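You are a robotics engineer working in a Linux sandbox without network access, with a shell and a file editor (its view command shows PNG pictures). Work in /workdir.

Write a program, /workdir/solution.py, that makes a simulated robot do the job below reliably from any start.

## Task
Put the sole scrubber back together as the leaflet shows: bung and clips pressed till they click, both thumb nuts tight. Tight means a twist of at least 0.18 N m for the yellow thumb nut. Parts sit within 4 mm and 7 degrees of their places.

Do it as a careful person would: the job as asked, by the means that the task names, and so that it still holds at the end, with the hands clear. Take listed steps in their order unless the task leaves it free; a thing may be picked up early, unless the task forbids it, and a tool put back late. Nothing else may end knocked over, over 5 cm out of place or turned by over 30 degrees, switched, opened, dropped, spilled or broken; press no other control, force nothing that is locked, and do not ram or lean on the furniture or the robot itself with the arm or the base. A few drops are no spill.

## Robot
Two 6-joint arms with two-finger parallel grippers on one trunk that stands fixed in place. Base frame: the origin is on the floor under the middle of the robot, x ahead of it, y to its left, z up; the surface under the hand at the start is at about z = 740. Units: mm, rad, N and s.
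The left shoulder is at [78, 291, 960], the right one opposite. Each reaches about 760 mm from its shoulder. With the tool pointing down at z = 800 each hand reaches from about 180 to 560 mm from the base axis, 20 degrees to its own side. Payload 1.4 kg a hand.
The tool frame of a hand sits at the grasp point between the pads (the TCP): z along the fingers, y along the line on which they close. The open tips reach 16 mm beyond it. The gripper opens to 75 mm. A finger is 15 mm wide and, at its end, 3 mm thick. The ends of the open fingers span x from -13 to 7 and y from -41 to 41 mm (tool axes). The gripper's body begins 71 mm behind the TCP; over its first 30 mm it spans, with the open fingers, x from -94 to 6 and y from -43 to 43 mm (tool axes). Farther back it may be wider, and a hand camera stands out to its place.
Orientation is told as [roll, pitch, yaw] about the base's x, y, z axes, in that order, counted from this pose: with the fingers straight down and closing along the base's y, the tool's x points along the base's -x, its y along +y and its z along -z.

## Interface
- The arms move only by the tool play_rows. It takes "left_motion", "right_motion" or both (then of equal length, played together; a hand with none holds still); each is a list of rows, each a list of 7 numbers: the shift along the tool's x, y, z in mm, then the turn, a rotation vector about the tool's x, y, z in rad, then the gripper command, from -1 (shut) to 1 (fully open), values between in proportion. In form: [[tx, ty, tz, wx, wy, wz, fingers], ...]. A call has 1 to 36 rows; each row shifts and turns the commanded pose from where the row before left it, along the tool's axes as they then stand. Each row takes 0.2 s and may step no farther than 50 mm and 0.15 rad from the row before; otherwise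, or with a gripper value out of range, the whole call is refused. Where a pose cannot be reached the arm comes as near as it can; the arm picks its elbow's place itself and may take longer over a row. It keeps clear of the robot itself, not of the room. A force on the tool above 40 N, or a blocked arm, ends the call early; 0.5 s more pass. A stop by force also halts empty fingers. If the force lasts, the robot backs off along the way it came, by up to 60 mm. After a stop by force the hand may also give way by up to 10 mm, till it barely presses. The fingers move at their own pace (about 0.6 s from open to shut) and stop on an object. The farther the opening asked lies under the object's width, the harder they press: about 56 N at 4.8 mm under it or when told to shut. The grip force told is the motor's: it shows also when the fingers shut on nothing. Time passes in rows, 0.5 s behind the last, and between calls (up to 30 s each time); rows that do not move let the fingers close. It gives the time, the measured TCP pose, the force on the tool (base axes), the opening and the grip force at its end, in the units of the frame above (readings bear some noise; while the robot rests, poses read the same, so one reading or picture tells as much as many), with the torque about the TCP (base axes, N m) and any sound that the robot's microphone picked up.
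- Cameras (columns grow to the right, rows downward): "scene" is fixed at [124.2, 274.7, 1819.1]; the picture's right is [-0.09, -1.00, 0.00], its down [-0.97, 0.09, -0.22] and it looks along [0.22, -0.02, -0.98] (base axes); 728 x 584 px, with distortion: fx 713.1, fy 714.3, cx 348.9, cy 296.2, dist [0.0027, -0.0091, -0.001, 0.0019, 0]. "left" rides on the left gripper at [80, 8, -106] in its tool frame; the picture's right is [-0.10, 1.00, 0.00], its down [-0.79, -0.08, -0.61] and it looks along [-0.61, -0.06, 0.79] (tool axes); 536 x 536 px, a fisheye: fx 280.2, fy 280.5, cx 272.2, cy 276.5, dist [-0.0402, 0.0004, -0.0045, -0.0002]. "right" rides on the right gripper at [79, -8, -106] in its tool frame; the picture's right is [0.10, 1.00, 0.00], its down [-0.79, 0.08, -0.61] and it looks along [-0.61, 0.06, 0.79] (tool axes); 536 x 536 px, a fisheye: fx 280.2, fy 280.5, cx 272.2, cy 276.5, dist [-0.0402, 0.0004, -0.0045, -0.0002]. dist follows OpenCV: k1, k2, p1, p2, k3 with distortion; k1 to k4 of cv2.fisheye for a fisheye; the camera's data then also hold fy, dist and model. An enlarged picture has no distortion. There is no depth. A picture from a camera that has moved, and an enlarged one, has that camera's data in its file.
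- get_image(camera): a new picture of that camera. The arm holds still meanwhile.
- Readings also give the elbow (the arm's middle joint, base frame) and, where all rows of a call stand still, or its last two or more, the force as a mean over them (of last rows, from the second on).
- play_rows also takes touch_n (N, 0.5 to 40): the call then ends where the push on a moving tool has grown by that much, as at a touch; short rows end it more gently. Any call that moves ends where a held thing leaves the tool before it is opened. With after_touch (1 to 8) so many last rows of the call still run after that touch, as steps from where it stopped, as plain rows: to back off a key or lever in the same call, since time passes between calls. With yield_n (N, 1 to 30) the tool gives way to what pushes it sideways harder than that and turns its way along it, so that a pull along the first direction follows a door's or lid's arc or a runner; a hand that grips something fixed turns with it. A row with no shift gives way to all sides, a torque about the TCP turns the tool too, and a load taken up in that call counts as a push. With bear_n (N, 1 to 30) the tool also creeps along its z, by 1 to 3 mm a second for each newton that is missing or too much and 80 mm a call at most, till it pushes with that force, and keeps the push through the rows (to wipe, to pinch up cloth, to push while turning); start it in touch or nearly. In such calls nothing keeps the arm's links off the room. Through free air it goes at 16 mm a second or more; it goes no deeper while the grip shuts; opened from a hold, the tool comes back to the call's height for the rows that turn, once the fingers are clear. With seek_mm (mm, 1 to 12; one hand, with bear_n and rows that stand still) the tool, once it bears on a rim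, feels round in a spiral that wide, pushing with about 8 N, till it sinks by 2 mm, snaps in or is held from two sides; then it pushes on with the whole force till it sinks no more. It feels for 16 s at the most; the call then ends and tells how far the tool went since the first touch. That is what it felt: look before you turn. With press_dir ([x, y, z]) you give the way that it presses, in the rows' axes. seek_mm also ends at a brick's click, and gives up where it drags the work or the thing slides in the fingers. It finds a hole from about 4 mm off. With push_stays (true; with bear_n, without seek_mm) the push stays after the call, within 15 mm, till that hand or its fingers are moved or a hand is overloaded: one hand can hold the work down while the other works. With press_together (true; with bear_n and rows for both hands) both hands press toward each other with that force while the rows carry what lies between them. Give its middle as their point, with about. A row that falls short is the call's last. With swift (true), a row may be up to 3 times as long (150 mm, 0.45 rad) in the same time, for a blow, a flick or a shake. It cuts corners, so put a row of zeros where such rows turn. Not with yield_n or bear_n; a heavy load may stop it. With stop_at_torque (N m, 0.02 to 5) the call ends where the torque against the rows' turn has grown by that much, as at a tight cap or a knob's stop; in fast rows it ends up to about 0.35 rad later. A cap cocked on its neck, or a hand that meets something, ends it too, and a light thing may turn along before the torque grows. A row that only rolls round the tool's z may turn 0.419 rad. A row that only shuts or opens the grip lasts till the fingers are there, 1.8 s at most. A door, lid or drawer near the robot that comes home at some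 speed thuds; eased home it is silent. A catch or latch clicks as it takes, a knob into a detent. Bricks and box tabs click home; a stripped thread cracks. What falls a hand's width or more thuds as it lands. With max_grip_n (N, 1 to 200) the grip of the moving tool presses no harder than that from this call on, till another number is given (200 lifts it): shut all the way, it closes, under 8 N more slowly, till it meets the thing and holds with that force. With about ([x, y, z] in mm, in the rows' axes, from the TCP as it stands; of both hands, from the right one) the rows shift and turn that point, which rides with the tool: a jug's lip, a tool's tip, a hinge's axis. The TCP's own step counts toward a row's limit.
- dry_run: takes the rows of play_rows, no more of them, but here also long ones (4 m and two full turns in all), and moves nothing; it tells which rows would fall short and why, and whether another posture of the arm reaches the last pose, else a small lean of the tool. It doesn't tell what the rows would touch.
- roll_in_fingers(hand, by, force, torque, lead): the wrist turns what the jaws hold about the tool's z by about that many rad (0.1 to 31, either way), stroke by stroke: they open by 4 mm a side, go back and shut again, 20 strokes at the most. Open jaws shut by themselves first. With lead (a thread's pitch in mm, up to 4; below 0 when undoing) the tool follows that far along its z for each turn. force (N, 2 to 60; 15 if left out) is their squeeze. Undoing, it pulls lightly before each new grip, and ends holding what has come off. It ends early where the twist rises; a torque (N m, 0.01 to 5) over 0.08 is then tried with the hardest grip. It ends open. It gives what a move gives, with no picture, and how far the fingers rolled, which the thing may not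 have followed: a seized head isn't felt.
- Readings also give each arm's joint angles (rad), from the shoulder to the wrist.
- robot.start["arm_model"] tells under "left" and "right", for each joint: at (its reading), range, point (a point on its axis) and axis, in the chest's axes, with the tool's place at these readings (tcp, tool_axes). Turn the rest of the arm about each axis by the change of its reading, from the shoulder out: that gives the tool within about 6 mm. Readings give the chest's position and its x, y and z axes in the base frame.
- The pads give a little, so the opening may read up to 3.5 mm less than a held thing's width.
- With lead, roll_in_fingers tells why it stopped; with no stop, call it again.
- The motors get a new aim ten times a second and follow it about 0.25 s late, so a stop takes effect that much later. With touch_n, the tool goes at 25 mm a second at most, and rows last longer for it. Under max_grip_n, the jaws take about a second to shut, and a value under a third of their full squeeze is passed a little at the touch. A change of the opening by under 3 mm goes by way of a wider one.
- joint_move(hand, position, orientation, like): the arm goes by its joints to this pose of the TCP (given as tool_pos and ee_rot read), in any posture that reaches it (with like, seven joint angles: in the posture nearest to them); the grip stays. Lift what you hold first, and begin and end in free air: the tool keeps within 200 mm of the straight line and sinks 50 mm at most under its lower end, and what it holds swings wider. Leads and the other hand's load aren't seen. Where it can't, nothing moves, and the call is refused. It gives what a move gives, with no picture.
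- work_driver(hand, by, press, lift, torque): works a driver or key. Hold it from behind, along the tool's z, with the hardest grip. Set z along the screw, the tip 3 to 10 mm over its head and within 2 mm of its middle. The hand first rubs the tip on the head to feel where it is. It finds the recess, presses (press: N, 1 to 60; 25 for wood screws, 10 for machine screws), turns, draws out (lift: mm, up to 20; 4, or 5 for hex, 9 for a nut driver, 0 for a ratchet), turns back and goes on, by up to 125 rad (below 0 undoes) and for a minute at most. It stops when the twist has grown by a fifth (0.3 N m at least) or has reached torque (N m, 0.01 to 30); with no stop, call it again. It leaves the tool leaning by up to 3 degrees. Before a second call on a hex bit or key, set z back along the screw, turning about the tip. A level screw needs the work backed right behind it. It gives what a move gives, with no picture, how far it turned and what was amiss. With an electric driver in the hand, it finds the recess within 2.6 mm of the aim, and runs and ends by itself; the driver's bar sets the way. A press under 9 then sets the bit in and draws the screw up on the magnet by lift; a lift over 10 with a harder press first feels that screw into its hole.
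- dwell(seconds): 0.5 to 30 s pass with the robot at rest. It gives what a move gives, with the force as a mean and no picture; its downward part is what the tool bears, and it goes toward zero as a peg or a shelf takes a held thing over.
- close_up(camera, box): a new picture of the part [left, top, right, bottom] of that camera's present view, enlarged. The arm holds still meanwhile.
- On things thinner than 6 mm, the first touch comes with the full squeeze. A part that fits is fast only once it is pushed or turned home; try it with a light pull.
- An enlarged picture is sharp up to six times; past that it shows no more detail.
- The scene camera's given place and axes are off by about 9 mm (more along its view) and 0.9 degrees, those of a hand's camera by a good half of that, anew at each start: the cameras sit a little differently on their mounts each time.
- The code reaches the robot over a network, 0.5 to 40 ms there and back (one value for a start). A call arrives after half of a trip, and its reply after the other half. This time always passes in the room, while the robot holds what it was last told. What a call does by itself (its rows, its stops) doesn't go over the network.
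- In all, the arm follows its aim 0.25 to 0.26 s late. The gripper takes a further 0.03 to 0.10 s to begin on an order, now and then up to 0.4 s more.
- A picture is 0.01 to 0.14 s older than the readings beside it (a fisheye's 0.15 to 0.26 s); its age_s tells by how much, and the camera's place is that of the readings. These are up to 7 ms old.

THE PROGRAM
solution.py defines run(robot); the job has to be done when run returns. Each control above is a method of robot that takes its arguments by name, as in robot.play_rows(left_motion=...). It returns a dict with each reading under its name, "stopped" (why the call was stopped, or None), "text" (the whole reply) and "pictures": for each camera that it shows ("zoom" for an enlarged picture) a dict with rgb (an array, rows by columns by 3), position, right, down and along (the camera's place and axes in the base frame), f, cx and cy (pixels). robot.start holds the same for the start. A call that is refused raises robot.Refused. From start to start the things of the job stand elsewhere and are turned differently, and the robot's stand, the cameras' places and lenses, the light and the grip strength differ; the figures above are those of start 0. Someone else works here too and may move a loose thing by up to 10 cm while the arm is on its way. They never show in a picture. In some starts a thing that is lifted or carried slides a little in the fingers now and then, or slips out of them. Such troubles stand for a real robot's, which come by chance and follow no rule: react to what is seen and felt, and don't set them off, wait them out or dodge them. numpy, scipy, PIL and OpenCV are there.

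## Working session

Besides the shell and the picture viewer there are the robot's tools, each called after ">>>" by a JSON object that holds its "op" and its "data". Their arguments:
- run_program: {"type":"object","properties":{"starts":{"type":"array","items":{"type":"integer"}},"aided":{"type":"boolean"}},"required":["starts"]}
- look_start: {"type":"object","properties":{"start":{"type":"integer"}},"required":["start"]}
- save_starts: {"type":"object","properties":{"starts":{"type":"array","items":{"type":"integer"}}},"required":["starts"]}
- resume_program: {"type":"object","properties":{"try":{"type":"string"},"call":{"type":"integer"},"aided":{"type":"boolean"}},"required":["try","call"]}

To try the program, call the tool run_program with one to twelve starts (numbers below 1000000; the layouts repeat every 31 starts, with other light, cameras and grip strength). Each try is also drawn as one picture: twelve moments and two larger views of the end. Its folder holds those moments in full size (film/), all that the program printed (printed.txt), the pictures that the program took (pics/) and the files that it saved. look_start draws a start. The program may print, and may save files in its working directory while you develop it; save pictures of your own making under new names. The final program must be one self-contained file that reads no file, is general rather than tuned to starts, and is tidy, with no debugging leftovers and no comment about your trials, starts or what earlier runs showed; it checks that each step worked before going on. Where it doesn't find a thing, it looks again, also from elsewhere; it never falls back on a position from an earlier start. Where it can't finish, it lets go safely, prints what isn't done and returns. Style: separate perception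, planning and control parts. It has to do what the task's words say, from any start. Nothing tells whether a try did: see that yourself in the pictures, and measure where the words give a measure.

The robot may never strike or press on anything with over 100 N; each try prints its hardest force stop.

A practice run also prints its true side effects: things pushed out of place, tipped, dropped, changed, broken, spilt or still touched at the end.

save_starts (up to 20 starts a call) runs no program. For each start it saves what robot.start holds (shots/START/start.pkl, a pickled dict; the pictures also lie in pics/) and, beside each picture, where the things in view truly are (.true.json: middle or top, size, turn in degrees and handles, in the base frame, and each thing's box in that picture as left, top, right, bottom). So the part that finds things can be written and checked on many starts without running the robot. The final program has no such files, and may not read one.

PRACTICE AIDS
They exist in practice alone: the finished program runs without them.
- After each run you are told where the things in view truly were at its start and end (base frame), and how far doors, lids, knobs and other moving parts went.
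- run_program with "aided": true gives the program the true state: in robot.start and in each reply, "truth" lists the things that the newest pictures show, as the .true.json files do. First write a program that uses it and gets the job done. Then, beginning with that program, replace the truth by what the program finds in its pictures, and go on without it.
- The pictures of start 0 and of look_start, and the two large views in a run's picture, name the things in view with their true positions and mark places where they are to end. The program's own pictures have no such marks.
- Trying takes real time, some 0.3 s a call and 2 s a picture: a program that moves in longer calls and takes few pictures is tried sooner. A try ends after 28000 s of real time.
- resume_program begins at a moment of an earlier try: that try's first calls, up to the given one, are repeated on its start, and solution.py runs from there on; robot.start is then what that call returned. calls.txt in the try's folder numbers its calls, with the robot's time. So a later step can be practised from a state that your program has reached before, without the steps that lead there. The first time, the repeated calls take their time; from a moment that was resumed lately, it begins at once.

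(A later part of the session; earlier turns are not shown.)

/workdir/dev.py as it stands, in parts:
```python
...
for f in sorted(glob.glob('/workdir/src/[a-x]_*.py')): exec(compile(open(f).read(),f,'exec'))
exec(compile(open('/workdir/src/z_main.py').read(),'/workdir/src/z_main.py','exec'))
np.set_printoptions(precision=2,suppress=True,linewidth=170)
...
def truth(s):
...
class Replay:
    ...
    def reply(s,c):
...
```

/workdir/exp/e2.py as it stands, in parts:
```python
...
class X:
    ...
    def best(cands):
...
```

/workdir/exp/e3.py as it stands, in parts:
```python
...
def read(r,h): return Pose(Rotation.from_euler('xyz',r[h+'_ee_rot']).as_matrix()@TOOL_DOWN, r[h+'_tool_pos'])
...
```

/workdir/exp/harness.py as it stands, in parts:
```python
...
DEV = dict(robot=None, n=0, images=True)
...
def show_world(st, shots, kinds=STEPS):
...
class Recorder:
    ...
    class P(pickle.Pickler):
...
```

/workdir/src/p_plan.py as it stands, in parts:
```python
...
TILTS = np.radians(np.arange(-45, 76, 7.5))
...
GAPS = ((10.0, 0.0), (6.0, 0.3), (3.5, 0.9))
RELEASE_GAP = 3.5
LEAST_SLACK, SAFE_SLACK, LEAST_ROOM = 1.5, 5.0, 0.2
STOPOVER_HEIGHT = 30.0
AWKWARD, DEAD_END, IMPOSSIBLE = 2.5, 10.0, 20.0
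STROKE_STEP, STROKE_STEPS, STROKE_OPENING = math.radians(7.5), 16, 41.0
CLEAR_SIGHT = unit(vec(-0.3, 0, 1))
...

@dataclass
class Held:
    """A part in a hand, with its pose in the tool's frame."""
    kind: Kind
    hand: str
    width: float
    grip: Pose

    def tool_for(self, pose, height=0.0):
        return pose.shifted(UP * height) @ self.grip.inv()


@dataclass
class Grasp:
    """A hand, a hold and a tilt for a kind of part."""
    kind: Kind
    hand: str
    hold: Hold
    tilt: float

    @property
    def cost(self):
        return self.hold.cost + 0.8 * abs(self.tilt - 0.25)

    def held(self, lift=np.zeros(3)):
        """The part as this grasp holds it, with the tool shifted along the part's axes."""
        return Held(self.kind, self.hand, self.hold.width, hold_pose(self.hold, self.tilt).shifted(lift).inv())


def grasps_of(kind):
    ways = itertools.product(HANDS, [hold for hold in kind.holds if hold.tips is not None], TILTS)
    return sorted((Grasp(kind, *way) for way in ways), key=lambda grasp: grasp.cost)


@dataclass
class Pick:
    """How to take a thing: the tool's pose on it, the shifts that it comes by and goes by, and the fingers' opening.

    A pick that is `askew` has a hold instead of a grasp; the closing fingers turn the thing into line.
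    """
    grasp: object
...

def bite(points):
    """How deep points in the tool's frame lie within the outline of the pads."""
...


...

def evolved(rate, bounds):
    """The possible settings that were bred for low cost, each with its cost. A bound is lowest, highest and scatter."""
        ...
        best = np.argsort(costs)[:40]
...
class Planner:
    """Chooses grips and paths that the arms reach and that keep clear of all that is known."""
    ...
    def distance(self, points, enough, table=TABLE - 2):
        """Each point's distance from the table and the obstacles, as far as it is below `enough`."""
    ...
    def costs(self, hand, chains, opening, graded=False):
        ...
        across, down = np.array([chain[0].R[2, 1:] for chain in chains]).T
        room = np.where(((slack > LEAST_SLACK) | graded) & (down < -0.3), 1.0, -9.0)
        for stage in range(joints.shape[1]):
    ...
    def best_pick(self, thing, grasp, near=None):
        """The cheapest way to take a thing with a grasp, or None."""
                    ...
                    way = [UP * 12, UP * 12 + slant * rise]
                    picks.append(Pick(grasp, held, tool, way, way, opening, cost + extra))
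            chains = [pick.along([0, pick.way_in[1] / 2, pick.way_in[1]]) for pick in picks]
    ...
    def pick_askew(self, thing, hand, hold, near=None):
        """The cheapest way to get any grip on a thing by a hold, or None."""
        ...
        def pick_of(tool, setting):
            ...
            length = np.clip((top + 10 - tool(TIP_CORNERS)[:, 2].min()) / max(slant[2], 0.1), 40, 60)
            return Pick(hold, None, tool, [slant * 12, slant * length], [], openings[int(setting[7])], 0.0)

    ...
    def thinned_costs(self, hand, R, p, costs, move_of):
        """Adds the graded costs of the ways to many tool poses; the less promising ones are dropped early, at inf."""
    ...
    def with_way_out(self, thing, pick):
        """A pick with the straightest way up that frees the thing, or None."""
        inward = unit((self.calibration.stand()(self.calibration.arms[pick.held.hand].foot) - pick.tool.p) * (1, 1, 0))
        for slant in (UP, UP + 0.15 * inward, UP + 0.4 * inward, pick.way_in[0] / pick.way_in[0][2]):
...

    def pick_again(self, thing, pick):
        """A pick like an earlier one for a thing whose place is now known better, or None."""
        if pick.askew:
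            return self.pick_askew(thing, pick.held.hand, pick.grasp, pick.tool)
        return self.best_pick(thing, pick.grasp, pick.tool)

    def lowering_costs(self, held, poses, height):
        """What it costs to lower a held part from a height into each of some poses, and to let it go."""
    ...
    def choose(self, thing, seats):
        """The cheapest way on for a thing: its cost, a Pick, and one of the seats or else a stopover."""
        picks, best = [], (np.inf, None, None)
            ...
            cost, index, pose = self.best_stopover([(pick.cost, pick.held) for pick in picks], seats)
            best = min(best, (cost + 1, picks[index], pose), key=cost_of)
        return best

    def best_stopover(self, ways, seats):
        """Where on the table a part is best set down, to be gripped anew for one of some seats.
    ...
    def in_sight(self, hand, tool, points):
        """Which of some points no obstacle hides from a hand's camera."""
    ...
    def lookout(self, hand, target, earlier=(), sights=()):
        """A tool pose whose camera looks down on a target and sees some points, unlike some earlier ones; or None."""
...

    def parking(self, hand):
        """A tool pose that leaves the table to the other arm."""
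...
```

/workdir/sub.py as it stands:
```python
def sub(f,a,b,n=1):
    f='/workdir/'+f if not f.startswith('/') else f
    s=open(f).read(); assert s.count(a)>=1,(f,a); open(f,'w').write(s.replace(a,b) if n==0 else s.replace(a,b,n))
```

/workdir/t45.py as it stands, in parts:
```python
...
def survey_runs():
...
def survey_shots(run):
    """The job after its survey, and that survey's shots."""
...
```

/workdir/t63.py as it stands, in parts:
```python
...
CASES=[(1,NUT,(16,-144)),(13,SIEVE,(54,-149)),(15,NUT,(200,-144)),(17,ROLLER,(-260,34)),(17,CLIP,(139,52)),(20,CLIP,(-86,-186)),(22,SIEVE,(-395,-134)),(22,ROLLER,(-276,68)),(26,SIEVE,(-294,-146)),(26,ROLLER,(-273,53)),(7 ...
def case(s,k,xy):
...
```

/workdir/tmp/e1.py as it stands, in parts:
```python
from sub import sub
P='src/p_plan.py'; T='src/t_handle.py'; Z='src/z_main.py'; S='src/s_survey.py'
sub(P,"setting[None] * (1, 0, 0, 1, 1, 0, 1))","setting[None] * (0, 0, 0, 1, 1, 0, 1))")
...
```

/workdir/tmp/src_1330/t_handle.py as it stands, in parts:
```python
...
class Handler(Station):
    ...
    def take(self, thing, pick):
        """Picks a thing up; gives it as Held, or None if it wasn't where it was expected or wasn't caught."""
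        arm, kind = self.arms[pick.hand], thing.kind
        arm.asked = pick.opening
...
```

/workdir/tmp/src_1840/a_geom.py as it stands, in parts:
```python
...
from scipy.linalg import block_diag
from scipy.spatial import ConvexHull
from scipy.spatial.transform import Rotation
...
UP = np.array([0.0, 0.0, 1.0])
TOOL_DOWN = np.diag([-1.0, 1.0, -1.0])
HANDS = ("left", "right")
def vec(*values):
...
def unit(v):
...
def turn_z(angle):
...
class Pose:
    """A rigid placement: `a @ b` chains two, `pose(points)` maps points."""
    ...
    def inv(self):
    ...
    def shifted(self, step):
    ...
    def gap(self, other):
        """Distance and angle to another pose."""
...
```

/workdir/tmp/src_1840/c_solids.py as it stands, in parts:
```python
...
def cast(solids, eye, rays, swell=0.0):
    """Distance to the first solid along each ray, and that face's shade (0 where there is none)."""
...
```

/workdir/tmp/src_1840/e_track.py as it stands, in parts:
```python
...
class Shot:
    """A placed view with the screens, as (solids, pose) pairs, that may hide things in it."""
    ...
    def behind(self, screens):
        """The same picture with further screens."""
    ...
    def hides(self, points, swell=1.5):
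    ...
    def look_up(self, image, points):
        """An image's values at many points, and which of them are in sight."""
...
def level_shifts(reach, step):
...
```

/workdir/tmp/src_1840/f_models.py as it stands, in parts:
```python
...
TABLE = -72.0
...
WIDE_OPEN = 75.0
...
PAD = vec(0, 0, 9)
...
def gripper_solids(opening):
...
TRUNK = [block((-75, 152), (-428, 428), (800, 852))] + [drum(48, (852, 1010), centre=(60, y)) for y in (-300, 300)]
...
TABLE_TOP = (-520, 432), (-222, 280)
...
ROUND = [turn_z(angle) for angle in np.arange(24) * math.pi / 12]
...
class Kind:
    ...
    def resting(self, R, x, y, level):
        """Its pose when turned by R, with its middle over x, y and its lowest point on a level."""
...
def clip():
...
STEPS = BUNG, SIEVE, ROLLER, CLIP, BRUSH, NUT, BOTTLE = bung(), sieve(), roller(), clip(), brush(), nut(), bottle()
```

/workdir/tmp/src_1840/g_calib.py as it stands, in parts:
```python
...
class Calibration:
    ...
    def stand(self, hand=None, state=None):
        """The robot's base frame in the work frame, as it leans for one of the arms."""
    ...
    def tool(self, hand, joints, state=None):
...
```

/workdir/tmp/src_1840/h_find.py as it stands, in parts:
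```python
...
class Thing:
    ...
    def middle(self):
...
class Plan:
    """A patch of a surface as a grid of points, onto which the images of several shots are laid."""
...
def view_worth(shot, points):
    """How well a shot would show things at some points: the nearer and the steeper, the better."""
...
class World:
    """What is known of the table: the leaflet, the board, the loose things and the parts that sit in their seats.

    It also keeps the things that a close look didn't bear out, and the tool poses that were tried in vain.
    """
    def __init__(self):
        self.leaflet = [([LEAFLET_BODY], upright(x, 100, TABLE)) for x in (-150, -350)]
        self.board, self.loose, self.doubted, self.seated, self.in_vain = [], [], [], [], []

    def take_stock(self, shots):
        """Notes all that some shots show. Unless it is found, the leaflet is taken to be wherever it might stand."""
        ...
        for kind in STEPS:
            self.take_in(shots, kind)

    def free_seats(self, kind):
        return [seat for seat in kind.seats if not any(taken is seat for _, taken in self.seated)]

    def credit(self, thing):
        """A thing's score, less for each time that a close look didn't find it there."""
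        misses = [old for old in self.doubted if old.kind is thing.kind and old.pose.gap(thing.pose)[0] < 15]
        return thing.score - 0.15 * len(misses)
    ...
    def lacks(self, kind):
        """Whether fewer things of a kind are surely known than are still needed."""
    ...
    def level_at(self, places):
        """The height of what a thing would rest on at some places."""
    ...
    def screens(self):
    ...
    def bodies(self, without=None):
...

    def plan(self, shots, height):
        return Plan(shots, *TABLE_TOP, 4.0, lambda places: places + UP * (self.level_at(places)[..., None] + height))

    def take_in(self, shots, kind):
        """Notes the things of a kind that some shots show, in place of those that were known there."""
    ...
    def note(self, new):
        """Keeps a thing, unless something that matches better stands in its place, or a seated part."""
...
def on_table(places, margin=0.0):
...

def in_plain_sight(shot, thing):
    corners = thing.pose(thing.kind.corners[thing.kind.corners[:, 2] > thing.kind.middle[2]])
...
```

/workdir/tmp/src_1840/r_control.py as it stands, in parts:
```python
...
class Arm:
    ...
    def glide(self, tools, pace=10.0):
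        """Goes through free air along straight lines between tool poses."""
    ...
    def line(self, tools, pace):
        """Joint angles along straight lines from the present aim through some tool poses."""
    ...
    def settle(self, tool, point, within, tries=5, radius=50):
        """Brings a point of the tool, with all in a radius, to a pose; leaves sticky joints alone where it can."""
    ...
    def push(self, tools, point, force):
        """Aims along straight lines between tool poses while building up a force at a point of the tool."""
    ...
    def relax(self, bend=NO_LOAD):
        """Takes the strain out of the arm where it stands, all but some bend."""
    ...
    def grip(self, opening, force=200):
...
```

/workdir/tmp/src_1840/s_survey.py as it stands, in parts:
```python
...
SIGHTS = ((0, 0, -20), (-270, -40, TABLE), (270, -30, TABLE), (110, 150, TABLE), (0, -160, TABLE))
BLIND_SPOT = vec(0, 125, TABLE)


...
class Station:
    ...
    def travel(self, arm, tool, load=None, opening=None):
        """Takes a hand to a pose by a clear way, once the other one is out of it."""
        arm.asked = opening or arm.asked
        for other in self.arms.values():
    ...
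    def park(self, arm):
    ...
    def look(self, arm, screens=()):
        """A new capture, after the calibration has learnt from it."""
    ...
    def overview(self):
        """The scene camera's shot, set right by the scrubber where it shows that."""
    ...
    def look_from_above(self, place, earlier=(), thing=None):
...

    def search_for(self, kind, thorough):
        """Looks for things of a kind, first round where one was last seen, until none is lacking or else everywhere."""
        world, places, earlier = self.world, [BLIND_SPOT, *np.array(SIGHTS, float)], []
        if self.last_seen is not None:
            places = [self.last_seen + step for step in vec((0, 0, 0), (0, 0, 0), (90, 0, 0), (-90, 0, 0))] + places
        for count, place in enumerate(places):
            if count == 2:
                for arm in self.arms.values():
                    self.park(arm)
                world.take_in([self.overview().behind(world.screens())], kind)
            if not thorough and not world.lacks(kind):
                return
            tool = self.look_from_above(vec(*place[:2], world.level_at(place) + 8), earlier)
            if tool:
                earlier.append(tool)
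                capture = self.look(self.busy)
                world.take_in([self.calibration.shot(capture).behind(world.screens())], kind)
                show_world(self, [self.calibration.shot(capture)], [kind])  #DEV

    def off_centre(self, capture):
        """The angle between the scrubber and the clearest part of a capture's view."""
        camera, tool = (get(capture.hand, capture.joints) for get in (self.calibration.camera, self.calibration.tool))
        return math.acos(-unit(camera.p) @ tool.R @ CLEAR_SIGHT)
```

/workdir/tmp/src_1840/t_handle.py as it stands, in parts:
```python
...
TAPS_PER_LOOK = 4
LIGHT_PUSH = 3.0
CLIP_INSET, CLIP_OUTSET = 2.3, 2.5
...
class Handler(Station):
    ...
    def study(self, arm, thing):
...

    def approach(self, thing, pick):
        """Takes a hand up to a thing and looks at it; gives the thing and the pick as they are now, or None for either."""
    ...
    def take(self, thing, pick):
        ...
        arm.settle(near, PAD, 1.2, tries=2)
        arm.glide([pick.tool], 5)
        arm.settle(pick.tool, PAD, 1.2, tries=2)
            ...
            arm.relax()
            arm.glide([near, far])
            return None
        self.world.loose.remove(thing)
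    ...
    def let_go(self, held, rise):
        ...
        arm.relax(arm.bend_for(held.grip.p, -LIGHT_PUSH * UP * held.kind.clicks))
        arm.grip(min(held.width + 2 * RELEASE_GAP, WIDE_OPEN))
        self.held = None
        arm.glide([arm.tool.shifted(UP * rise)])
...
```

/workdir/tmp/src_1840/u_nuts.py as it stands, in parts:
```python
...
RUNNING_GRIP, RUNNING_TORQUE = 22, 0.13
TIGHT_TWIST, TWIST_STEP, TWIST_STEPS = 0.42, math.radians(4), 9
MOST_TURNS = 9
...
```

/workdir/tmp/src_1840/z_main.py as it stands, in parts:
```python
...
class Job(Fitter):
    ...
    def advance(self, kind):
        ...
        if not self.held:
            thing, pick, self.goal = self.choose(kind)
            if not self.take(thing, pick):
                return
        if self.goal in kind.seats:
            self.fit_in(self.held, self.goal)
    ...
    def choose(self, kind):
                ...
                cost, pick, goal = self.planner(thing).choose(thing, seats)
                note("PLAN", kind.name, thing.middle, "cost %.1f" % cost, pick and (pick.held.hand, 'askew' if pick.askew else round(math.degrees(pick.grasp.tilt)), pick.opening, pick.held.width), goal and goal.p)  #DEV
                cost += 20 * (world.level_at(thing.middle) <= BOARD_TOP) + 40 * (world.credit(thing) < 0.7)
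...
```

```bash
cd /workdir && sed -n 346,349p src/e_track.py && PYTHONPATH=. python3 - <<'EOF'
from sub import sub
f='src/p_plan.py'
s=open(f).read()
a=s.index('@dataclass\nclass Pick:'); b=s.index('def bite(')
s=s[:a]+'''@dataclass
class Move:
    """How a hand goes to a thing: its pose and opening there, and the shifts that it comes by and goes by."""
    hand: str
    tool: Pose
    opening: float
    way_in: list
    way_out: list
    cost: float

    @property
    def start(self):
        return self.tool.shifted(self.way_in[-1])

    @property
    def chain(self):
        return self.along([0, *self.way_in, sum(self.way_in) / 2, *self.way_out])

    def along(self, way):
        return [self.tool.shifted(shift) for shift in way]


@dataclass
class Pick(Move):
    """A move that takes a thing. One that is `askew` has a hold instead of a grasp, and the fingers turn the thing into line."""
    grasp: object
    held: Held

    @property
    def askew(self):
        return isinstance(self.grasp, Hold)


@dataclass
class Drag(Move):
    """A move that draws a thing along the table under a fingertip. That tip is planned to pass a little above it."""
    tip: np.ndarray


'''+s[b:]
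s=s.replace("picks.append(Pick(grasp, held, tool, way, way, opening, cost + extra))","picks.append(Pick(grasp.hand, tool, opening, way, way, cost + extra, grasp, held))")
s=s.replace("return Pick(hold, None, tool, [slant * 12, slant * length], [], openings[int(setting[7])], 0.0)","return Pick(hand, tool, openings[int(setting[7])], [slant * 12, slant * length], [], 0.0, hold, None)")
s=s.replace("pick.held.hand","pick.hand")
s=s.replace("np.where(((slack > LEAST_SLACK) | graded) & (down < -0.3), 1.0, -9.0)","np.where((slack > (-40 if graded else LEAST_SLACK)) & (down < -0.3), 1.0, -9.0)")
s=s.replace('''    def lowering_costs(''','''    def awkwardness(self, kind, pose):
        """What the best plain grip on an upright part would cost; where there is none, more the farther off one is."""
        costs = []
        for grasp in (grasp for grasp in grasps_of(kind) if grasp.tilt in TILTS[::2]):
            tools = [grasp.held().tool_for(pose @ Pose(R)) for R in kind.alike[::2 if kind.alike is ROUND else 1]]
            chains = [[tool, tool.shifted(45 * UP)] for tool in tools]
            costs.append(grasp.cost + self.costs(grasp.hand, chains, grasp.hold.width + 12, True).min())
        return min(min(costs), 7) + 0.3 * max(min(costs) - IMPOSSIBLE, 0)

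    def drag_outlook(self, thing, shifts):
        """How awkwardly a thing would lie after each of some shifts; inf where that is no gain or the way is blocked."""
        kind, skin, level = thing.kind, thing.pose(thing.kind.skin[::3]), self.world.level_at(thing.middle)
        room = self.distance(skin + np.linspace(0, shifts, 9)[:, :, None], 8, -np.inf).min(axis=2)
        free = (room.min(axis=0) >= min(room[0, 0] - 0.5, 5)) & on_table(thing.middle + shifts, kind.shape.size / 2 + 10)
        free &= self.world.level_at(thing.middle + shifts) > level - 10
        pose = kind.resting(turn_z(thing.pose.yaw), *thing.middle[:2], level)
        outlook = np.full(len(shifts), np.inf)
        outlook[free] = [self.awkwardness(kind, pose.shifted(shift)) for shift in shifts[free]]
        return np.where(outlook < self.awkwardness(kind, pose) - 0.5, outlook + np.linalg.norm(shifts, axis=1) / 150, np.inf)

    def best_drag(self, thing):
        """The cheapest way to draw a thing to where it is easier to take, or None."""
        shifts, reach = level_shifts(DRAG_REACH, DRAG_STEP), thing.kind.shape.size / 2
        outlook, around = self.drag_outlook(thing, shifts), Planner(self.calibration, self.world, thing, [thing])

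        def drags_of(hand, settings):
            """A setting: the tool's yaw, incline and tilt, the finger, its place on the thing, the shift and the way in."""
            R = Rotation.from_euler("ZXY", settings[:, :3]).as_matrix() @ TOOL_DOWN
            finger, ends = np.round(settings[:, 3]), KDTree(shifts[:, :2]).query(settings[:, 6:8])[1]
            tips = np.column_stack([0.5 - 6.5 * np.tanh(5 * R[:, 2, 0]), finger * (WIDE_OPEN / 2 + 1.2), np.full(len(R), 16)])
            spots, flat = top_of(thing, settings[:, 4:6])
            p = spots + DRAG_GAP * UP - np.einsum("nij,nj->ni", R, tips)
            costs = outlook[ends] + np.linalg.norm(settings[:, 4:6], axis=1) / reach * 1.5 + 0.2 * np.abs(finger)

            def drag_of(index):
                slant, shift = vec(*settings[index, 8:], 1), shifts[ends[index]]
                return Drag(hand, Pose(R[index], p[index]), WIDE_OPEN * abs(finger[index]), [slant * 8, slant * 35],
                            [shift / 3, shift * 2 / 3, shift, shift + slant * 25], 0.0, tips[index])
            return R, p, np.where(flat & (R[:, 2, 2] < -0.3), costs, np.inf), drag_of

        bounds = [(-math.pi, math.pi, 0.1), (-0.9, 0.9, 0.07), (-1.1, 1.2, 0.07), (-1.4, 1.4, 0.15), *[(-reach / 1.5, reach / 1.5, 2)] * 2,
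                  *[(-DRAG_REACH, DRAG_REACH, 14)] * 2, *[(-0.6, 0.6, 0.15)] * 2]
        found = [dataclasses.replace(drags_of(hand, setting[None])[3](0), cost=cost) for hand in HANDS
                 for setting, cost in evolved(lambda settings: around.thinned_costs(hand, *drags_of(hand, settings)), bounds)[:1]]
        return min(found, key=lambda drag: drag.cost, default=None)

    def lowering_costs(''')
s=s.replace('''def evolved(''','''def top_of(thing, offsets):
    """The points of a thing's top at some offsets from its middle, and whether it is flat there for a fingertip."""
    eye = thing.middle + 5000 * UP
    places = np.pad(offsets, ((0, 0), (0, 1))) + vec((0, 0, 0), (4, 0, 0), (-4, 0, 0), (0, 4, 0), (0, -4, 0))[:, None]
    drops = cast(thing.kind.body, thing.pose.inv()(eye), unit(places.reshape(-1, 3) - 5000 * UP) @ thing.pose.R)[0]
    drops = np.minimum(drops, 6000).reshape(5, -1)
    return eye + places[0] - np.outer(drops[0], UP), (drops[0] < 6000) & (np.ptp(drops, axis=0) < 2.5)


def evolved(''')
s=s.replace("STOPOVER_HEIGHT = 30.0\n","STOPOVER_HEIGHT = 30.0\nDRAG_REACH, DRAG_STEP, DRAG_GAP = 120.0, 30.0, 3.0\n")
s=s.replace('''            best = min(best, (cost + 1, picks[index], pose), key=cost_of)
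        return best
''','''            best = min(best, (cost + 1, picks[index], pose), key=cost_of)
        drag = self.best_drag(thing) if not picks or picks[0].cost > RISKY else None
        return (drag.cost + 2, drag, None) if drag and drag.cost + 2 < best[0] else best
''')
s=s.replace('AWKWARD, DEAD_END, IMPOSSIBLE = 2.5, 10.0, 20.0','AWKWARD, RISKY, DEAD_END, IMPOSSIBLE = 2.5, 3.5, 10.0, 20.0')
s=s.replace('a Pick, and one of the seats or else a stopover."""','a Move, and for a Pick one of the seats or else a stopover."""')
open(f,'w').write(s)
sub('src/a_geom.py','from scipy.spatial import ConvexHull','from scipy.spatial import ConvexHull, KDTree')
EOF
cat > t67.py <<'EOF'
from t63 import *
for i in map(int,sys.argv[1:]):
    s,k,xy=CASES[i]; cal,w,thing=case(s,k,xy)
    for hop in range(4):
        t0=time.time(); P=Planner(cal,w,thing)
        cost,m,goal=P.choose(thing,w.free_seats(k))
        print(s,k.name,thing.middle.round(),'cost %.1f'%cost,type(m).__name__,m and (m.hand,m.opening,m.tool.R[:,2].round(2),m.tool.R[:,1].round(2)),round(time.time()-t0),flush=True)
        if not isinstance(m,Drag): break
        print('    tip',m.tip.round(),'on',(m.tool(m.tip)-thing.middle).round(),'shift',m.way_out[2],'in',m.way_in[1].round())
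        thing.pose=thing.pose.shifted(m.way_out[2])
EOF
(python3 t67.py 0 2 7 9 > tmp/a.txt 2>&1 & python3 t67.py 12 11 > tmp/b.txt 2>&1; wait); cat tmp/a.txt tmp/b.txt | sed 's/np.float64//g;s/np.int64//g;s/array//g' | cut -c1-250
```

```text
def level_shifts(reach, step):
    return grid(both_ways(reach, step), both_ways(reach, step), [0])


1 thumb nut [  16. -144.  -64.] cost 6.4 Pick ('right', 37.0, ([-0.35, -0.11, -0.93]), ([-0.01, -0.99,  0.12])) 18
15 thumb nut [ 200. -144.  -64.] cost 6.4 Drag ('right', (75.0), ([-0.04,  0.12, -0.99]), ([-0.54, -0.84, -0.07])) 32
    tip [ 3. 39. 16.] on [-3.  4. 11.] shift [ 90. 120.   0.] in [ 1. 18. 35.]
15 thumb nut [290. -24. -64.] cost 0.2 Pick ('right', 50.0, ([ 0.11,  0.07, -0.99]), ([-0.5 ,  0.87,  0.  ])) 0
22 roller brush [-276.   68.  -49.] cost 3.2 Pick ('left', 44, ([-0.21,  0.72, -0.66]), ([ 0.16, -0.64, -0.75])) 17
26 roller brush [-273.   53.  -49.] cost 2.7 Pick ('right', 28, ([-0.29,  0.4 , -0.87]), ([-0.  , -0.91, -0.42])) 12
25 thumb nut [  2. 159. -64.] cost inf NoneType None 15
11 axle clip [-41. 126. -58.] cost 5.4 Pick ('left', 29, ([ 0.15,  0.42, -0.9 ]), ([-0.99,  0.13, -0.1 ])) 30
```

```bash
cd /workdir && cat > t68.py <<'EOF'
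from t63 import *
np.set_printoptions(precision=1,suppress=True,linewidth=200)
s,k,xy=CASES[int(sys.argv[1])]; cal,w,thing=case(s,k,xy); P=Planner(cal,w,thing)
sh=level_shifts(120,30); print(s,'now',P.awkwardness(k,thing.pose), 'leaflet',w.leaflet[0][1].p, [(t.kind.name,t.middle.round()) for t in w.loose])
print(P.drag_outlook(thing,sh).reshape(9,9).T[::-1])
print(np.array([P.awkwardness(k,thing.pose.shifted(x)) for x in sh]).reshape(9,9).T[::-1])
print([cal.stand()(cal.arms[h].foot).round() for h in HANDS])
EOF
(python3 t68.py 0 > tmp/a.txt 2>&1 & python3 t68.py 12 > tmp/b.txt 2>&1; wait); cat tmp/a.txt tmp/b.txt | sed 's/np.float64//g;s/np.int64//g;s/array//g' | cut -c1-250
```

```text
1 now 8.93148074923543 leaflet [-235.   110.1  -72. ] [('thumb nut', ([  16., -144.,  -64.])), ('thumb nut', ([ 161., -130.,  -64.])), ('soap bottle', ([288.,  84., -30.]))]
[[inf inf inf inf inf inf inf inf inf]
 [inf inf inf inf inf inf inf inf inf]
 [inf inf inf inf inf inf inf inf inf]
 [inf inf inf inf inf inf inf inf inf]
 [inf inf inf inf inf inf inf inf inf]
 [inf inf inf inf inf inf inf inf inf]
 [inf inf inf inf inf inf inf inf inf]
 [inf inf inf inf inf inf inf inf inf]
 [inf inf inf inf inf inf inf inf inf]]
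[[11.9 11.4 10.8 10.8 10.8 10.8 11.6 11.9 10.7]
 [11.9 11.  10.8 10.8 10.8 10.8 11.  11.6 10.7]
 [11.  11.  10.8 10.5 10.5 10.8 10.9 11.2  8.2]
 [ 8.5  9.1  8.8  8.6  8.6  8.7  9.1  9.2  8.9]
 [ 8.8  8.8  8.8  8.8  8.9  8.8  8.8  8.7  8.2]
 [ 8.8  8.9  8.9  8.9  8.9  8.9  8.9  8.9  9. ]
 [11.3 11.1 10.9 10.7 10.6 10.5 10.4 10.2 10.1]
 [14.7 14.7 14.7 14.7 14.7 14.7 14.7 14.7 14.7]
 [14.7 14.7 14.7 14.7 14.7 14.7 14.7 14.7 14.7]]
[([-261., -294.,  103.]), ([ 339., -309.,  103.])]
25 now 9.8672370089926 leaflet [-290.  118.  -72.] [('thumb nut', ([  65., -158.,  -64.])), ('thumb nut', ([  2., 159., -64.])), ('soap bottle', ([204., -24., -30.]))]
[[ inf  inf  inf  inf  inf  inf  inf  inf  inf]
 [ inf  inf  inf  inf  inf  inf  inf  inf  inf]
 [ inf  inf  inf  inf  inf  inf  inf  inf  inf]
 [ inf  inf  inf  inf  inf  inf  inf 10.   9.2]
 [ inf  inf  inf  inf  inf  inf  inf  9.3  9.3]
 [ inf  inf  inf  inf  inf  inf  inf  inf 10. ]
 [ inf  inf  inf  inf  inf  inf  inf  inf  inf]
 [ inf  inf  inf  inf  inf  inf  inf  inf  inf]
 [ inf  inf  inf  inf  inf  inf  inf  inf  inf]]
[[15.9 16.4 18.6 19.2 20.  20.8 20.2 19.4 18.7]
 [14.1 14.1 14.  12.6 12.9 13.9 13.2 12.3 11.6]
 [15.1 14.9 12.  10.9 10.6 11.7 10.6  9.6  9.5]
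 [16.3 15.1 11.5 10.3 10.3 10.4  9.7  9.3  8.4]
 [15.1 14.5 10.7 10.2  9.9  9.6  9.5  8.7  8.5]
 [13.6 11.6 10.3  9.6  9.7  9.6  9.9  9.8  9.2]
 [ 9.8  9.8  9.9 10.  10.8 10.7 10.4 10.6 10. ]
 [11.3 11.3 11.7 11.6 12.1 11.6 11.2 11.7 11.5]
 [11.5 12.3 11.4 11.7 12.1 11.8 11.4 12.3 11.4]]
[([-258., -457.,  109.]), ([ 342., -454.,  109.])]
```

```bash
cd /workdir && PYTHONPATH=. python3 - <<'EOF'
from sub import sub
f='src/p_plan.py'
sub(f,'''        return min(min(costs), 7) + 0.3 * max(min(costs) - IMPOSSIBLE, 0)
''','''        return min(costs)
''')
sub(f,'''"""What the best plain grip on an upright part would cost; where there is none, more the farther off one is."""''','''"""What the best plain grip on an upright part would cost."""''')
sub(f,"self.costs(grasp.hand, chains, grasp.hold.width + 12, True).min())","self.costs(grasp.hand, chains, grasp.hold.width + 12).min())")
s=open(f).read()
a=s.index('    def drag_outlook('); b=s.index('    def best_drag(')
s=s[:a]+'''    def drag_outlook(self, thing, shifts):
        """How far from an easy grip a thing would be after each of some shifts; inf where it is blocked or no nearer."""
        kind, skin, level = thing.kind, thing.pose(thing.kind.skin[::3]), self.world.level_at(thing.middle)
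        room = self.distance(skin + np.linspace(0, shifts, 17)[:, :, None], 8, -np.inf).min(axis=2)
        free = (room.min(axis=0) >= min(room[0, 0] - 0.5, 5)) & on_table(thing.middle + shifts, kind.shape.size / 2 + 10)
        free &= self.world.level_at(thing.middle + shifts) > level - 10
        pose = kind.resting(turn_z(thing.pose.yaw), *thing.middle[:2], level)
        costs = np.array([self.awkwardness(kind, pose.shifted(shift)) if clear else np.inf for shift, clear in zip(shifts, free)])
        outlook = np.min(costs + np.linalg.norm(shifts[:, None] - shifts, axis=2) / 50, axis=1)
        gains = free & (outlook < outlook[len(shifts) // 2] - 0.5)
        return np.where(gains, outlook + np.linalg.norm(shifts, axis=1) / 200, np.inf)

'''+s[b:]
s=s.replace("DRAG_REACH, DRAG_STEP, DRAG_GAP = 120.0, 30.0, 3.0","DRAG_REACH, DRAG_STEP, DRAG_GAP = 240.0, 30.0, 3.0")
s=s.replace("[shift / 3, shift * 2 / 3, shift, shift + slant * 25]","[*np.linspace(0, shift, 8)[1:], shift + slant * 25]")
s=s.replace("(-DRAG_REACH, DRAG_REACH, 14)","(-DRAG_REACH, DRAG_REACH, 20)")
open(f,'w').write(s)
EOF
sed -i 's/m.way_out\[2\]/m.way_out[-2]/g' t67.py
(python3 t67.py 0 2 > tmp/a.txt 2>&1 & python3 t67.py 12 11 > tmp/b.txt 2>&1; wait); cat tmp/a.txt tmp/b.txt | sed 's/np.float64//g;s/np.int64//g;s/array//g' | cut -c1-250
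```

```text
1 thumb nut [  16. -144.  -64.] cost 5.6 Drag ('right', (0.0), ([-0.14, -0.15, -0.98]), ([-0.05, -0.99,  0.16])) 35
    tip [ 4. -0. 16.] on [ 2.  1. 11.] shift [-120.    0.    0.] in [-21.  14.  35.]
1 thumb nut [-104. -144.  -64.] cost 4.1 Drag ('left', (0.0), ([ 0.27,  0.02, -0.96]), ([-0.71, -0.67, -0.22])) 30
    tip [-4. -0. 16.] on [-4.  1. 11.] shift [-120.   60.    0.] in [-14.  10.  35.]
1 thumb nut [-224.  -84.  -64.] cost 0.1 Pick ('left', 50.0, ([ 0.22,  0.13, -0.97]), ([-0.5 ,  0.87,  0.  ])) 0
15 thumb nut [ 200. -144.  -64.] cost 6.8 Drag ('right', (75.0), ([-0.05, -0.02, -1.  ]), ([-0.56, -0.83,  0.04])) 27
    tip [ 1. 39. 16.] on [-0.  0. 11.] shift [180. 240.   0.] in [ 2.  1. 35.]
15 thumb nut [380.  96. -64.] cost 0.0 Pick ('right', 50.0, ([ 0.07,  0.25, -0.97]), ([-0.97,  0.26,  0.  ])) 0
25 thumb nut [  2. 159. -64.] cost 6.6 Drag ('right', (75.0), ([-0.68,  0.54, -0.49]), ([-0.46, -0.84, -0.3 ])) 29
    tip [ 7. 39. 16.] on [ 3. -3. 11.] shift [180.   0.   0.] in [15.  6. 35.]
25 thumb nut [182. 159. -64.] cost 0.5 Pick ('right', 50.0, ([-0.35,  0.61, -0.71]), ([-0.87, -0.5 ,  0.  ])) 0
11 axle clip [-41. 126. -58.] cost 5.4 Pick ('left', 29, ([ 0.15,  0.42, -0.9 ]), ([-0.99,  0.13, -0.1 ])) 36
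```

```bash
cd /workdir && PYTHONPATH=. python3 - <<'EOF'
from sub import sub
f='src/p_plan.py'
sub(f,"np.linalg.norm(shifts, axis=1) / 200","np.linalg.norm(shifts, axis=1) / 120")
sub(f,'''    def pick_again(self, thing, pick):
        """A pick like an earlier one for a thing whose place is now known better, or None."""
        if pick.askew:
            return self.pick_askew(thing, pick.hand, pick.grasp, pick.tool)
        return self.best_pick(thing, pick.grasp, pick.tool)
''','''    def move_again(self, thing, move, shift):
        """A move like an earlier one for a thing that turned out to lie a little shifted, or None."""
        if isinstance(move, Drag):
            return dataclasses.replace(move, tool=move.tool.shifted(shift)) if np.linalg.norm(shift) < 5 else None
        if move.askew:
            return self.pick_askew(thing, move.hand, move.grasp, move.tool)
        return self.best_pick(thing, move.grasp, move.tool)

    def release_opening(self, held, tool):
        """How wide the fingers should open to leave a part: as wide as there is room for."""
        chain = [tool, tool.shifted(UP * 15), tool.shifted(UP * 30)]
        openings = [(min(held.width + 2 * gap, WIDE_OPEN), cost) for gap, cost in GAPS]
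        return min((cost + self.costs(held.hand, [chain], opening, True)[0], opening) for opening, cost in openings)[1]
''')
f='src/t_handle.py'
s=open(f).read()
a=s.index('    def approach('); b=s.index('        arm.glide([pick.tool], 5)')
s=s[:a]+'''    def approach(self, thing, move):
        """Looks at a thing and takes a hand up to it; gives the thing and the move as they are now, or None for either."""
        arm, planner = self.arms[move.hand], self.planner(thing)
        hidden = planner.in_sight(arm.hand, move.start, thing.pose(thing.kind.skin)).mean() < 0.6
        if hidden:
            self.look_from_above(thing.middle, thing=thing)
        else:
            self.travel(arm, move.start, opening=move.opening)
        seen = self.study(self.busy, thing)
        if seen is None or np.linalg.norm(seen.middle - thing.middle) > 20:
            return seen, None
        planned, move = move, self.planner(seen).move_again(seen, move, seen.middle - thing.middle)
        if not move:
            return seen, None
        if hidden or move.start.gap(planned.start)[1] > 0.3:
            self.travel(arm, move.start, opening=move.opening)
            self.look(arm)
        near, far = move.along(move.way_in)
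        arm.asked = move.opening
        arm.glide([far, near])
        arm.settle(near, PAD, 1.2, tries=2)
        return seen, move

    def drag(self, thing, move):
        """Draws a thing along the table under a fingertip."""
        thing, move = self.approach(thing, move)
        if not move:
            return
        arm, sunk = self.arms[move.hand], -(DRAG_GAP + 2) * UP
        arm.push([move.tool.shifted(sunk)], move.tip, -DRAG_PUSH * UP)
        first = arm.tool(move.tip)
        note("drag from", first - thing.middle, arm.reply[arm.hand + "_force"])  #DEV
        try:
            arm.push([move.tool.shifted(sunk + move.way_out[-2])], move.tip, -DRAG_PUSH * UP)
        finally:
            thing.pose = thing.pose.shifted((arm.tool(move.tip) - first) * (1, 1, 0))
        note("drag to", arm.tool(move.tip) - first, "of", move.way_out[-2], arm.reply[arm.hand + "_force"])  #DEV
        arm.relax()
        arm.glide([arm.tool.shifted(move.way_out[-1] - move.way_out[-2])])

    def take(self, thing, pick):
        """Picks a thing up; gives it as Held, or None if it wasn't where it was expected or wasn't caught."""
        thing, pick = self.approach(thing, pick)
        if not pick:
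            return None
        arm = self.arms[pick.hand]
'''+s[b:]
s=s.replace("            arm.glide([near, far])\n","            arm.glide(pick.along(pick.way_in))\n")
s=s.replace("LIGHT_PUSH = 3.0","LIGHT_PUSH, DRAG_PUSH = 3.0, 4.5")
s=s.replace("        arm.grip(min(held.width + 2 * RELEASE_GAP, WIDE_OPEN))\n        self.held = None","        arm.grip(self.planner().release_opening(held, arm.tool))\n        self.held = None")
open(f,'w').write(s)

f='src/s_survey.py'
sub(f,"arm.asked = opening or arm.asked","arm.asked = arm.asked if opening is None else opening")
sub(f,"BLIND_SPOT = vec(0, 125, TABLE)\n","LOOKS_PER_SEARCH = 12\n")
s=open(f).read()
a=s.index('    def search_for('); b=s.index('    def off_centre(')
s=s[:a]+'''    def search_for(self, kind, thorough):
        """Looks for things of a kind, where they are likeliest first, until none is lacking or else everywhere."""
        world, earlier = self.world, []
        places = world.places()
        chance = self.planner().chance_of_finding(places, self.last_seen)
        for count in range(LOOKS_PER_SEARCH):
            if count == 2 and (thorough or world.lacks(kind)):
                for arm in self.arms.values():
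                    self.park(arm)
                world.take_in([self.overview().behind(world.screens())], kind)
            if not thorough and not world.lacks(kind):
                return
            target = places.reshape(-1, 3)[np.argmax(chance * ndimage.gaussian_filter(chance, 2.5) ** 2)]
            chance *= 1 - 0.7 * np.exp(-np.sum((places - target) ** 2, axis=-1) / 50 ** 2)
            tool = self.look_from_above(target, earlier)
            note("search", kind.name, target, tool and tool.p)  #DEV
            if tool:
                earlier.append(tool)
                shot = self.calibration.shot(self.look(self.busy)).behind(world.screens())
                world.take_in([shot], kind)
                chance *= 1 - 0.85 * shows_well(shot.behind(world.bodies()), places)
                show_world(self, [shot], [kind])  #DEV

'''+s[b:]
open(f,'w').write(s)

sub('src/p_plan.py','''    def parking(self, hand):''','''    def chance_of_finding(self, places, last_seen):
        """How likely a missing thing is at each of some places: most where it was last seen or nothing was ever seen."""
        feet = [self.calibration.stand()(arm.foot) for arm in self.calibration.arms.values()]
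        remote = np.min([np.linalg.norm((places - foot)[..., :2], axis=-1) for foot in feet], axis=0)
        chance = (1 + 5.0 * self.world.unseen) * np.clip((780 - remote) / 100, 0, 1) * np.exp(-(places[..., 0] / 400) ** 2)
        if last_seen is not None:
            chance += 20 * np.exp(-np.sum((places - last_seen)[..., :2] ** 2, axis=-1) / 110 ** 2)
        return chance * (self.distance(places + 5 * UP, 9, -np.inf) > 8) * (places[..., 1] < 200)

    def parking(self, hand):''')
f='src/h_find.py'
sub(f,'''        self.board, self.loose, self.doubted, self.seated, self.in_vain = [], [], [], [], []
''','''        self.board, self.loose, self.doubted, self.seated, self.in_vain = [], [], [], [], []
        self.unseen = True
''')
sub(f,'''            self.take_in(shots, kind)

''','''            self.take_in(shots, kind)
        self.unseen = ~np.any([shows_well(shot.behind(self.bodies()), self.places()) for shot in shots], axis=0)

    def places(self):
        """A coarse grid of points just over the table and what is fixed on it."""
        return self.plan([], 4, 20.0).points

''')
sub(f,"def plan(self, shots, height):\n        return Plan(shots, *TABLE_TOP, 4.0,","def plan(self, shots, height, step=4.0):\n        return Plan(shots, *TABLE_TOP, step,")
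sub(f,'''def in_plain_sight(''','''def shows_well(shot, places):
    return shot.look_up(shot.view.rgb, places)[1] & ~shot.hides(places.reshape(-1, 3)).reshape(places.shape[:-1]) & (view_worth(shot, places) > 0.3)


def in_plain_sight(''')
sub(f,"It also keeps the things that a close look didn't bear out, and the tool poses that were tried in vain.","It also keeps the things that a close look didn't bear out, the places that the first looks didn't show, and the\n    tool poses that were tried in vain.")
f='src/z_main.py'
sub(f,'''            thing, pick, self.goal = self.choose(kind)
            if not self.take(thing, pick):
                return
''','''            thing, move, self.goal = self.choose(kind)
            (self.drag if isinstance(move, Drag) else self.take)(thing, move)
        if not self.held:
            return
''')
sub(f,"pick and (pick.held.hand, 'askew' if pick.askew else round(math.degrees(pick.grasp.tilt)), pick.opening, pick.held.width)","pick and (pick.hand, 'drag' if isinstance(pick, Drag) else 'askew' if pick.askew else round(math.degrees(pick.grasp.tilt)), pick.opening)")
sub('src/u_nuts.py',"math.radians(4), 9","math.radians(4), 14")
EOF
grep -n "def survey_shots" -A28 t45.py; cat t51.py; cat dev.py | head -70
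```

```text
9:def survey_shots(run):
10-    """The job after its survey, and that survey's shots."""
11-    st=job_of(run); r=Replay(run); cal=st.calibration; shots=[]; last=r.start; scene=None
12-    for hand in HANDS:
13-        p=r.start['pictures'][hand]; shots.append(cal.shot(Capture(hand,cal.arms[hand].joints_of(read_pose(last,hand)),75,p,white_of(p['rgb']))))
14-    for c in sorted(r.log):
15-        n,kw,rep=r.log[c]
16-        if n=='play_rows': last=rep
17-        elif n=='get_image':
18-            p=r.reply(c)['pictures'][kw['camera']]; hand=kw['camera']
19-            if hand=='scene': scene=p; break
20-            shots.append(cal.shot(Capture(hand,cal.arms[hand].joints_of(read_pose(last,hand)),75,p,white_of(p['rgb']))))
21-    shot=st.eyes.overview(scene); fit=fit_scrubber(shot,0.025,0.01)
22-    if fit.share>0.5: shot.view.pose=fit.pose.inv()@shot.view.pose
23-    return st,[shot]+shots
24-if __name__=='__main__':
25-  for s,run in sorted(survey_runs().items()):
26-    if len(sys.argv)>1 and str(s) not in sys.argv[1:]: continue
27-    st=job_of(run); S=st.calibration.stand(); line=f'{s:2d} base {st.calibration.state[:2].round()} {math.degrees(st.calibration.state[3]):.0f} '
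28-    for k in STEPS:
29-        T=[S(vec(*t['centre'])) for t in truth(s) if NAMES.get(t['name']) is k]
30-        for i,c in enumerate(st.world.candidates(k)):
31-            d=min([np.linalg.norm((c.middle-p)[:2]) for p in T],default=999)
32-            if d>9 or i>=len(k.seats) or c.score<0.72 or c.pose.lean>0.1: line+=f'| {k.name} #{i} {c.middle.round()} d{d:.0f} s{c.score:.2f} lean{math.degrees(c.pose.lean):.0f} (nT {len(T)})'
33-        if len(st.world.candidates(k))<len(k.seats): line+=f'| LACKS {k.name}'
34-    print(line, '' if st.world.board else 'NO BOARD', 'NO LEAFLET' if len(st.world.backdrop[0][0])>1 else '')
# rebuild worlds from the survey shots with the present code; cache them
from t45 import *
import time
def rebuild(s):
    st,shots=survey_shots(survey_runs()[s]); st.world=World(); st.world.take_stock(shots); return st,shots
def report(s,st):
    S=st.calibration.stand(); line=f'{s:2d} '
    for k in STEPS:
        T=[S(vec(*t['centre'])) for t in truth(s) if NAMES.get(t['name']) is k]; C=st.world.candidates(k)
        for i,c in enumerate(C):
            d=min([np.linalg.norm((c.middle-p)[:2]) for p in T],default=999)
            if d>25 or i>=len(k.seats) or c.score<0.74 or c.pose.lean>0.1: line+=f'| {k.name} #{i} {c.middle.round()} d{d:.0f} s{c.score:.2f} lean{math.degrees(c.pose.lean):.0f}'
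        for p in T:
            if all(np.linalg.norm((c.middle-p)[:2])>25 for c in C): line+=f'| MISSED {k.name} {p.round()}'
    print(line, '' if st.world.board else 'NO BOARD',flush=True)
if __name__=='__main__':
    os.makedirs('tmp/w',exist_ok=True)
    for s in map(int,sys.argv[1:]):
        if s not in survey_runs(): continue
        st,shots=rebuild(s); report(s,st)
        os.chdir('tmp/w'); DEV['robot'].calls=s; checkpoint('world',st.calibration,st.world,quiet=True); os.chdir('/workdir')
import sys,json,glob,pickle,os
sys.path.insert(0,'/workdir/src')
for f in sorted(glob.glob('/workdir/src/[a-x]_*.py')): exec(compile(open(f).read(),f,'exec'))
exec(compile(open('/workdir/src/z_main.py').read(),'/workdir/src/z_main.py','exec'))
np.set_printoptions(precision=2,suppress=True,linewidth=170)
def loadpic(f):
    d=json.load(open(f[:-4]+'.json')); d['rgb']=cv2.imread(f)[:,:,::-1]; return d
def loadview(f): return View(loadpic(f))
def loadstart(s): return pickle.load(open(f'/workdir/shots/{s}/start.pkl','rb'))
def truth(s):
    seen={}
    for f in glob.glob(f'/workdir/shots/{s%31}/pics/*.true.json'):
        for t in json.load(open(f))['things']: seen[(t['name'],tuple(t['centre']))]=t
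    return list(seen.values())
def montage(ims,cols,out,size=None):
    if size: ims=[cv2.resize(i,None,fx=size/max(i.shape[:2]),fy=size/max(i.shape[:2]),interpolation=cv2.INTER_AREA) for i in ims]
    H=max(i.shape[0] for i in ims);W=max(i.shape[1] for i in ims)
    rows=(len(ims)+cols-1)//cols
    M=np.zeros((rows*H,cols*W,3),np.uint8)
    for k,im in enumerate(ims): M[k//cols*H:k//cols*H+im.shape[0],k%cols*W:k%cols*W+im.shape[1]]=im
    cv2.imwrite(out,M[:,:,::-1])
exec(compile(open('/workdir/exp/harness.py').read(),'/workdir/exp/harness.py','exec'))
class Replay:
    """Serves a try's recorded replies in order."""
    class Refused(Exception): pass
    def __init__(s,run,calls=0):
        D=pickle.load(open(f'/workdir/runs/{run}/log.pkl','rb')); s.start=D['start']; s.log={c:(n,kw,r) for c,n,kw,r in D['log']}; s.calls=calls; DEV['robot']=s
    def reply(s,c):
        r=s.log[c][2]; return {**r,'pictures':{k:{**p,'rgb':cv2.imdecode(p['rgb'],1)} for k,p in r['pictures'].items()}}
    def __getattr__(s,name):
        def call(**kw):
            s.calls+=1; assert s.log[s.calls][0]==name,(s.calls,name,s.log[s.calls][0]); return s.reply(s.calls)
        return call
```

```bash
cd /workdir && cat > t69.py <<'EOF'
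from t45 import *
import time
for s in map(int,sys.argv[1:]):
    st,shots=survey_shots(survey_runs()[s]); cal=st.calibration; w=st.world=World(); w.take_stock(shots)
    places=w.places(); P=Planner(cal,w); ch=P.chance_of_finding(places,None)
    print(s,'lacks',[k.name for k in STEPS if w.lacks(k)],[ (t['name'],cal.stand()(vec(*t['centre'])).round()) for t in truth(s) if 'nut' in t['name']])
    for k in STEPS[:5]: w.seated+=[(k,seat) for seat in k.seats]; w.loose=[t for t in w.loose if t.kind is not k]
    P=Planner(cal,w); places=w.places(); chance=P.chance_of_finding(places,None); first=np.full(chance.shape,' '); first[chance>0.05]='.'; blind=w.unseen&(chance>.05); first[blind]='#'
    earlier=[]; pic=st.robot.start['pictures'] if False else None
    hand='left'; seen=np.zeros(chance.shape,bool); cover=[]
    for n in range(12):
        target=places.reshape(-1,3)[np.argmax(chance*ndimage.gaussian_filter(chance,2.5)**2)]
        chance*=1-0.7*np.exp(-np.sum((places-target)**2,axis=-1)/50**2); tool=None
        for sights,h in itertools.product(([target],[target+15*UP],[]),sorted(HANDS,key=lambda h:h!=hand)):
            tool=P.lookout(h,target,earlier,sights)
            if tool: hand=h; break
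        if not tool: cover.append((target[:2].round(),None)); continue
        earlier.append(tool); p=shots[1+HANDS.index(hand)]
        v=copy.copy(p.view); v.pose=tool@cal.mounts[hand]
        shot=Shot(v,p.white,[(gripper_solids(75),tool),(TRUNK,cal.stand())]).behind(w.screens()).behind(w.bodies())
        ok=shows_well(shot,places); chance*=1-.85*ok
        first[ok&~seen&blind]='0123456789ab'[n]; seen|=ok; cover.append((target[:2].round(),hand[0],int(100*seen[first!=' '].mean())))
    print(cover); print('\n'.join(''.join(r) for r in first.T[::-1][3:]))
EOF
(python3 t69.py 6 25 > tmp/a.txt 2>&1 & python3 t69.py 1 22 > tmp/b.txt 2>&1; wait); cat tmp/a.txt tmp/b.txt | sed 's/np.float64//g;s/np.int64//g;s/array//g;s/[ ]*\([-0-9]*\)\.,[ ]*/\1,/g' | cut -c1-400
```

```text
6 lacks ['thumb nut'] [('yellow thumb nut', ([84,-194,-68.]))]
[(([20,138.]), 'l', 11), (([120,158.]), 'l', 20), (([-60,118.]), 'l', 23), (([-240,78.]), 'l', 38), (([-60,-182.]), 'l', 55), (([-40,198.]), 'l', 56), (([60,98.]), 'l', 63), (([400,158.]), 'l', 69), (([-440,38.]), 'l', 79), (([240,-82.]), 'l', 88), (([320,198.]), 'l', 88), (([-440,-222.]), 'l', 92)]
                                                
                      666666666222266666########
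                      66000002222226666......###
                      00000000022111..........##
                      0000000002211..........###
             333333366666666666661...........###
######8883333333....6666666666666...............
#####88833333333... .  .......  . ..............
###888883 .33333. .               ..............
###88883. ....... . .           . ..............
##88888.. .......   .  .     .  .  .............
#888883.. ...3...   ....     ....  .............
#88888... ...3... . ..  .. ..  .. ..............
88888....         .     .. ..     ...0..........
88888..............   .... ....   ..000.........
88888.............. ............. ..009.........
8888...........................44...............
8888............................................
8888.........4..................................
8888...................4..................   ...
8888...................4...... ...........   ...
888bb........................   ................
bbbbb...........................................
25 lacks [] [('yellow thumb nut', ([-1,163,-63.])), ('yellow thumb nut', ([66,-154,-63.]))]
[(([40,138.]), 'l', 8), (([100,158.]), 'l', 12), (([-40,138.]), 'l', 15), (([180,178.]), 'l', 22), (([320,158.]), 'r', 39), (([-20,178.]), 'r', 40), (([80,98.]), 'r', 43), (([180,-182.]), 'r', 55), (([-320,78.]), 'l', 73), (([-20,98.]), 'l', 76), (([60,178.]), 'l', 76), (([-80,98.]), 'l', 78)]
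                                                
#                      #############66666#######
#                      ### ######6666664444444##
#                      #0   ####.........4444444
#                      a## #####6..........44444
.                      #########6...........4444
...88888888882000..12############.............44
....888888888220... .  .......  . .............4
......88        ...               ..............
.........888822.... .           . ..........44..
..................  .  .     .  .  ........444..
..................  ....     ....  . .....4444..
...........88...... ..  .. ..  .. .   ....444...
...................     .. ..     ..  .....4....
........        ...   .... ....   ..............
#.................. ............. ..............
#..................25...........................
#...............................................
#........#...................  ....33...........
#............................  ....77...........
#.......................9..........77...........
#...............................................
................................................
1 lacks [] [('yellow thumb nut', ([20,-135,-68.])), ('yellow thumb nut', ([166,-124,-68.]))]
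[(([40,118.]), 'l', 17), (([-280,58.]), 'l', 47), (([-300,-222.]), 'r', 50), (([280,-42.]), 'r', 78), (([400,178.]), 'r', 83), (([-360,-222.]), 'r', 83), (([-500,158.]), 'l', 84), (([20,-222.]), 'l', 89), (([-260,-222.]), 'r', 89), (([-380,-222.]), 'l', 96), (([80,118.]), 'l', 96), (([-460,198.]), 'l', 96)]
                                                
##6#                      .................44444
666#                      ..0................444
666#                      ..00................44
6666                      .000..................
6611                      ..000..........0.4....
6111  ..11.........00000000000000.......  ......
1111.....111111.... .  .......  . ......  ......
1111....1111111....               ..............
111......111111.... .           . ..............
11................  .  .     .  .  .33..........
11................  ....     ....  .............
11..........1...... ..  .. ..  .. .......33.....
61.................     .. ..     ......333.....
b..................   .... ....   ......333.....
................... ............. ..............
................................................
........................... .....   ............
..........................  ......  .3..........
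........................... ....................
................................................
................................................
.......#######..................................
22 lacks [] [('yellow thumb nut', ([220,143,-67.])), ('yellow thumb nut', ([216,42,-67.]))]
[(([0,158.]), 'r', 15), (([-280,18.]), 'r', 23), (([40,-122.]), 'r', 46), (([340,-222.]), 'r', 49), (([400,-142.]), 'r', 55), (([-320,-22.]), 'r', 57), (([-180,38.]), 'r', 59), (([420,-222.]), 'r', 59), (([320,-162.]), 'l', 60), (([-260,58.]), 'l', 69), (([420,-82.]), 'l', 69), (([380,178.]), 'r', 72)]
                                                
                        00000...............bbbb
                        00000...............bbb.
                        00000..0.....  .........
                        .0......0....  ... .....
                        00................  ....
        ######000000    000000000.........  ....
      ########0000# .  .......  . ..............
     #########0000#               ... ..........
    ..########00.## .           . ..   .........
   ....########..#  .  .     .  .  .............
  .....##999999..#  ....     ....  .............
#.......999999..... ..  .. ..  .. ..............
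#.......9999.......     .. ..     .............#
#........9.........   .... ....   ............##
#.................. ............. ...........###
#..........................22...............####
#..........................222.............#####
#..........................22.............######
#.........................................######
##........................................######
##.......................................#######
##......................................########
```

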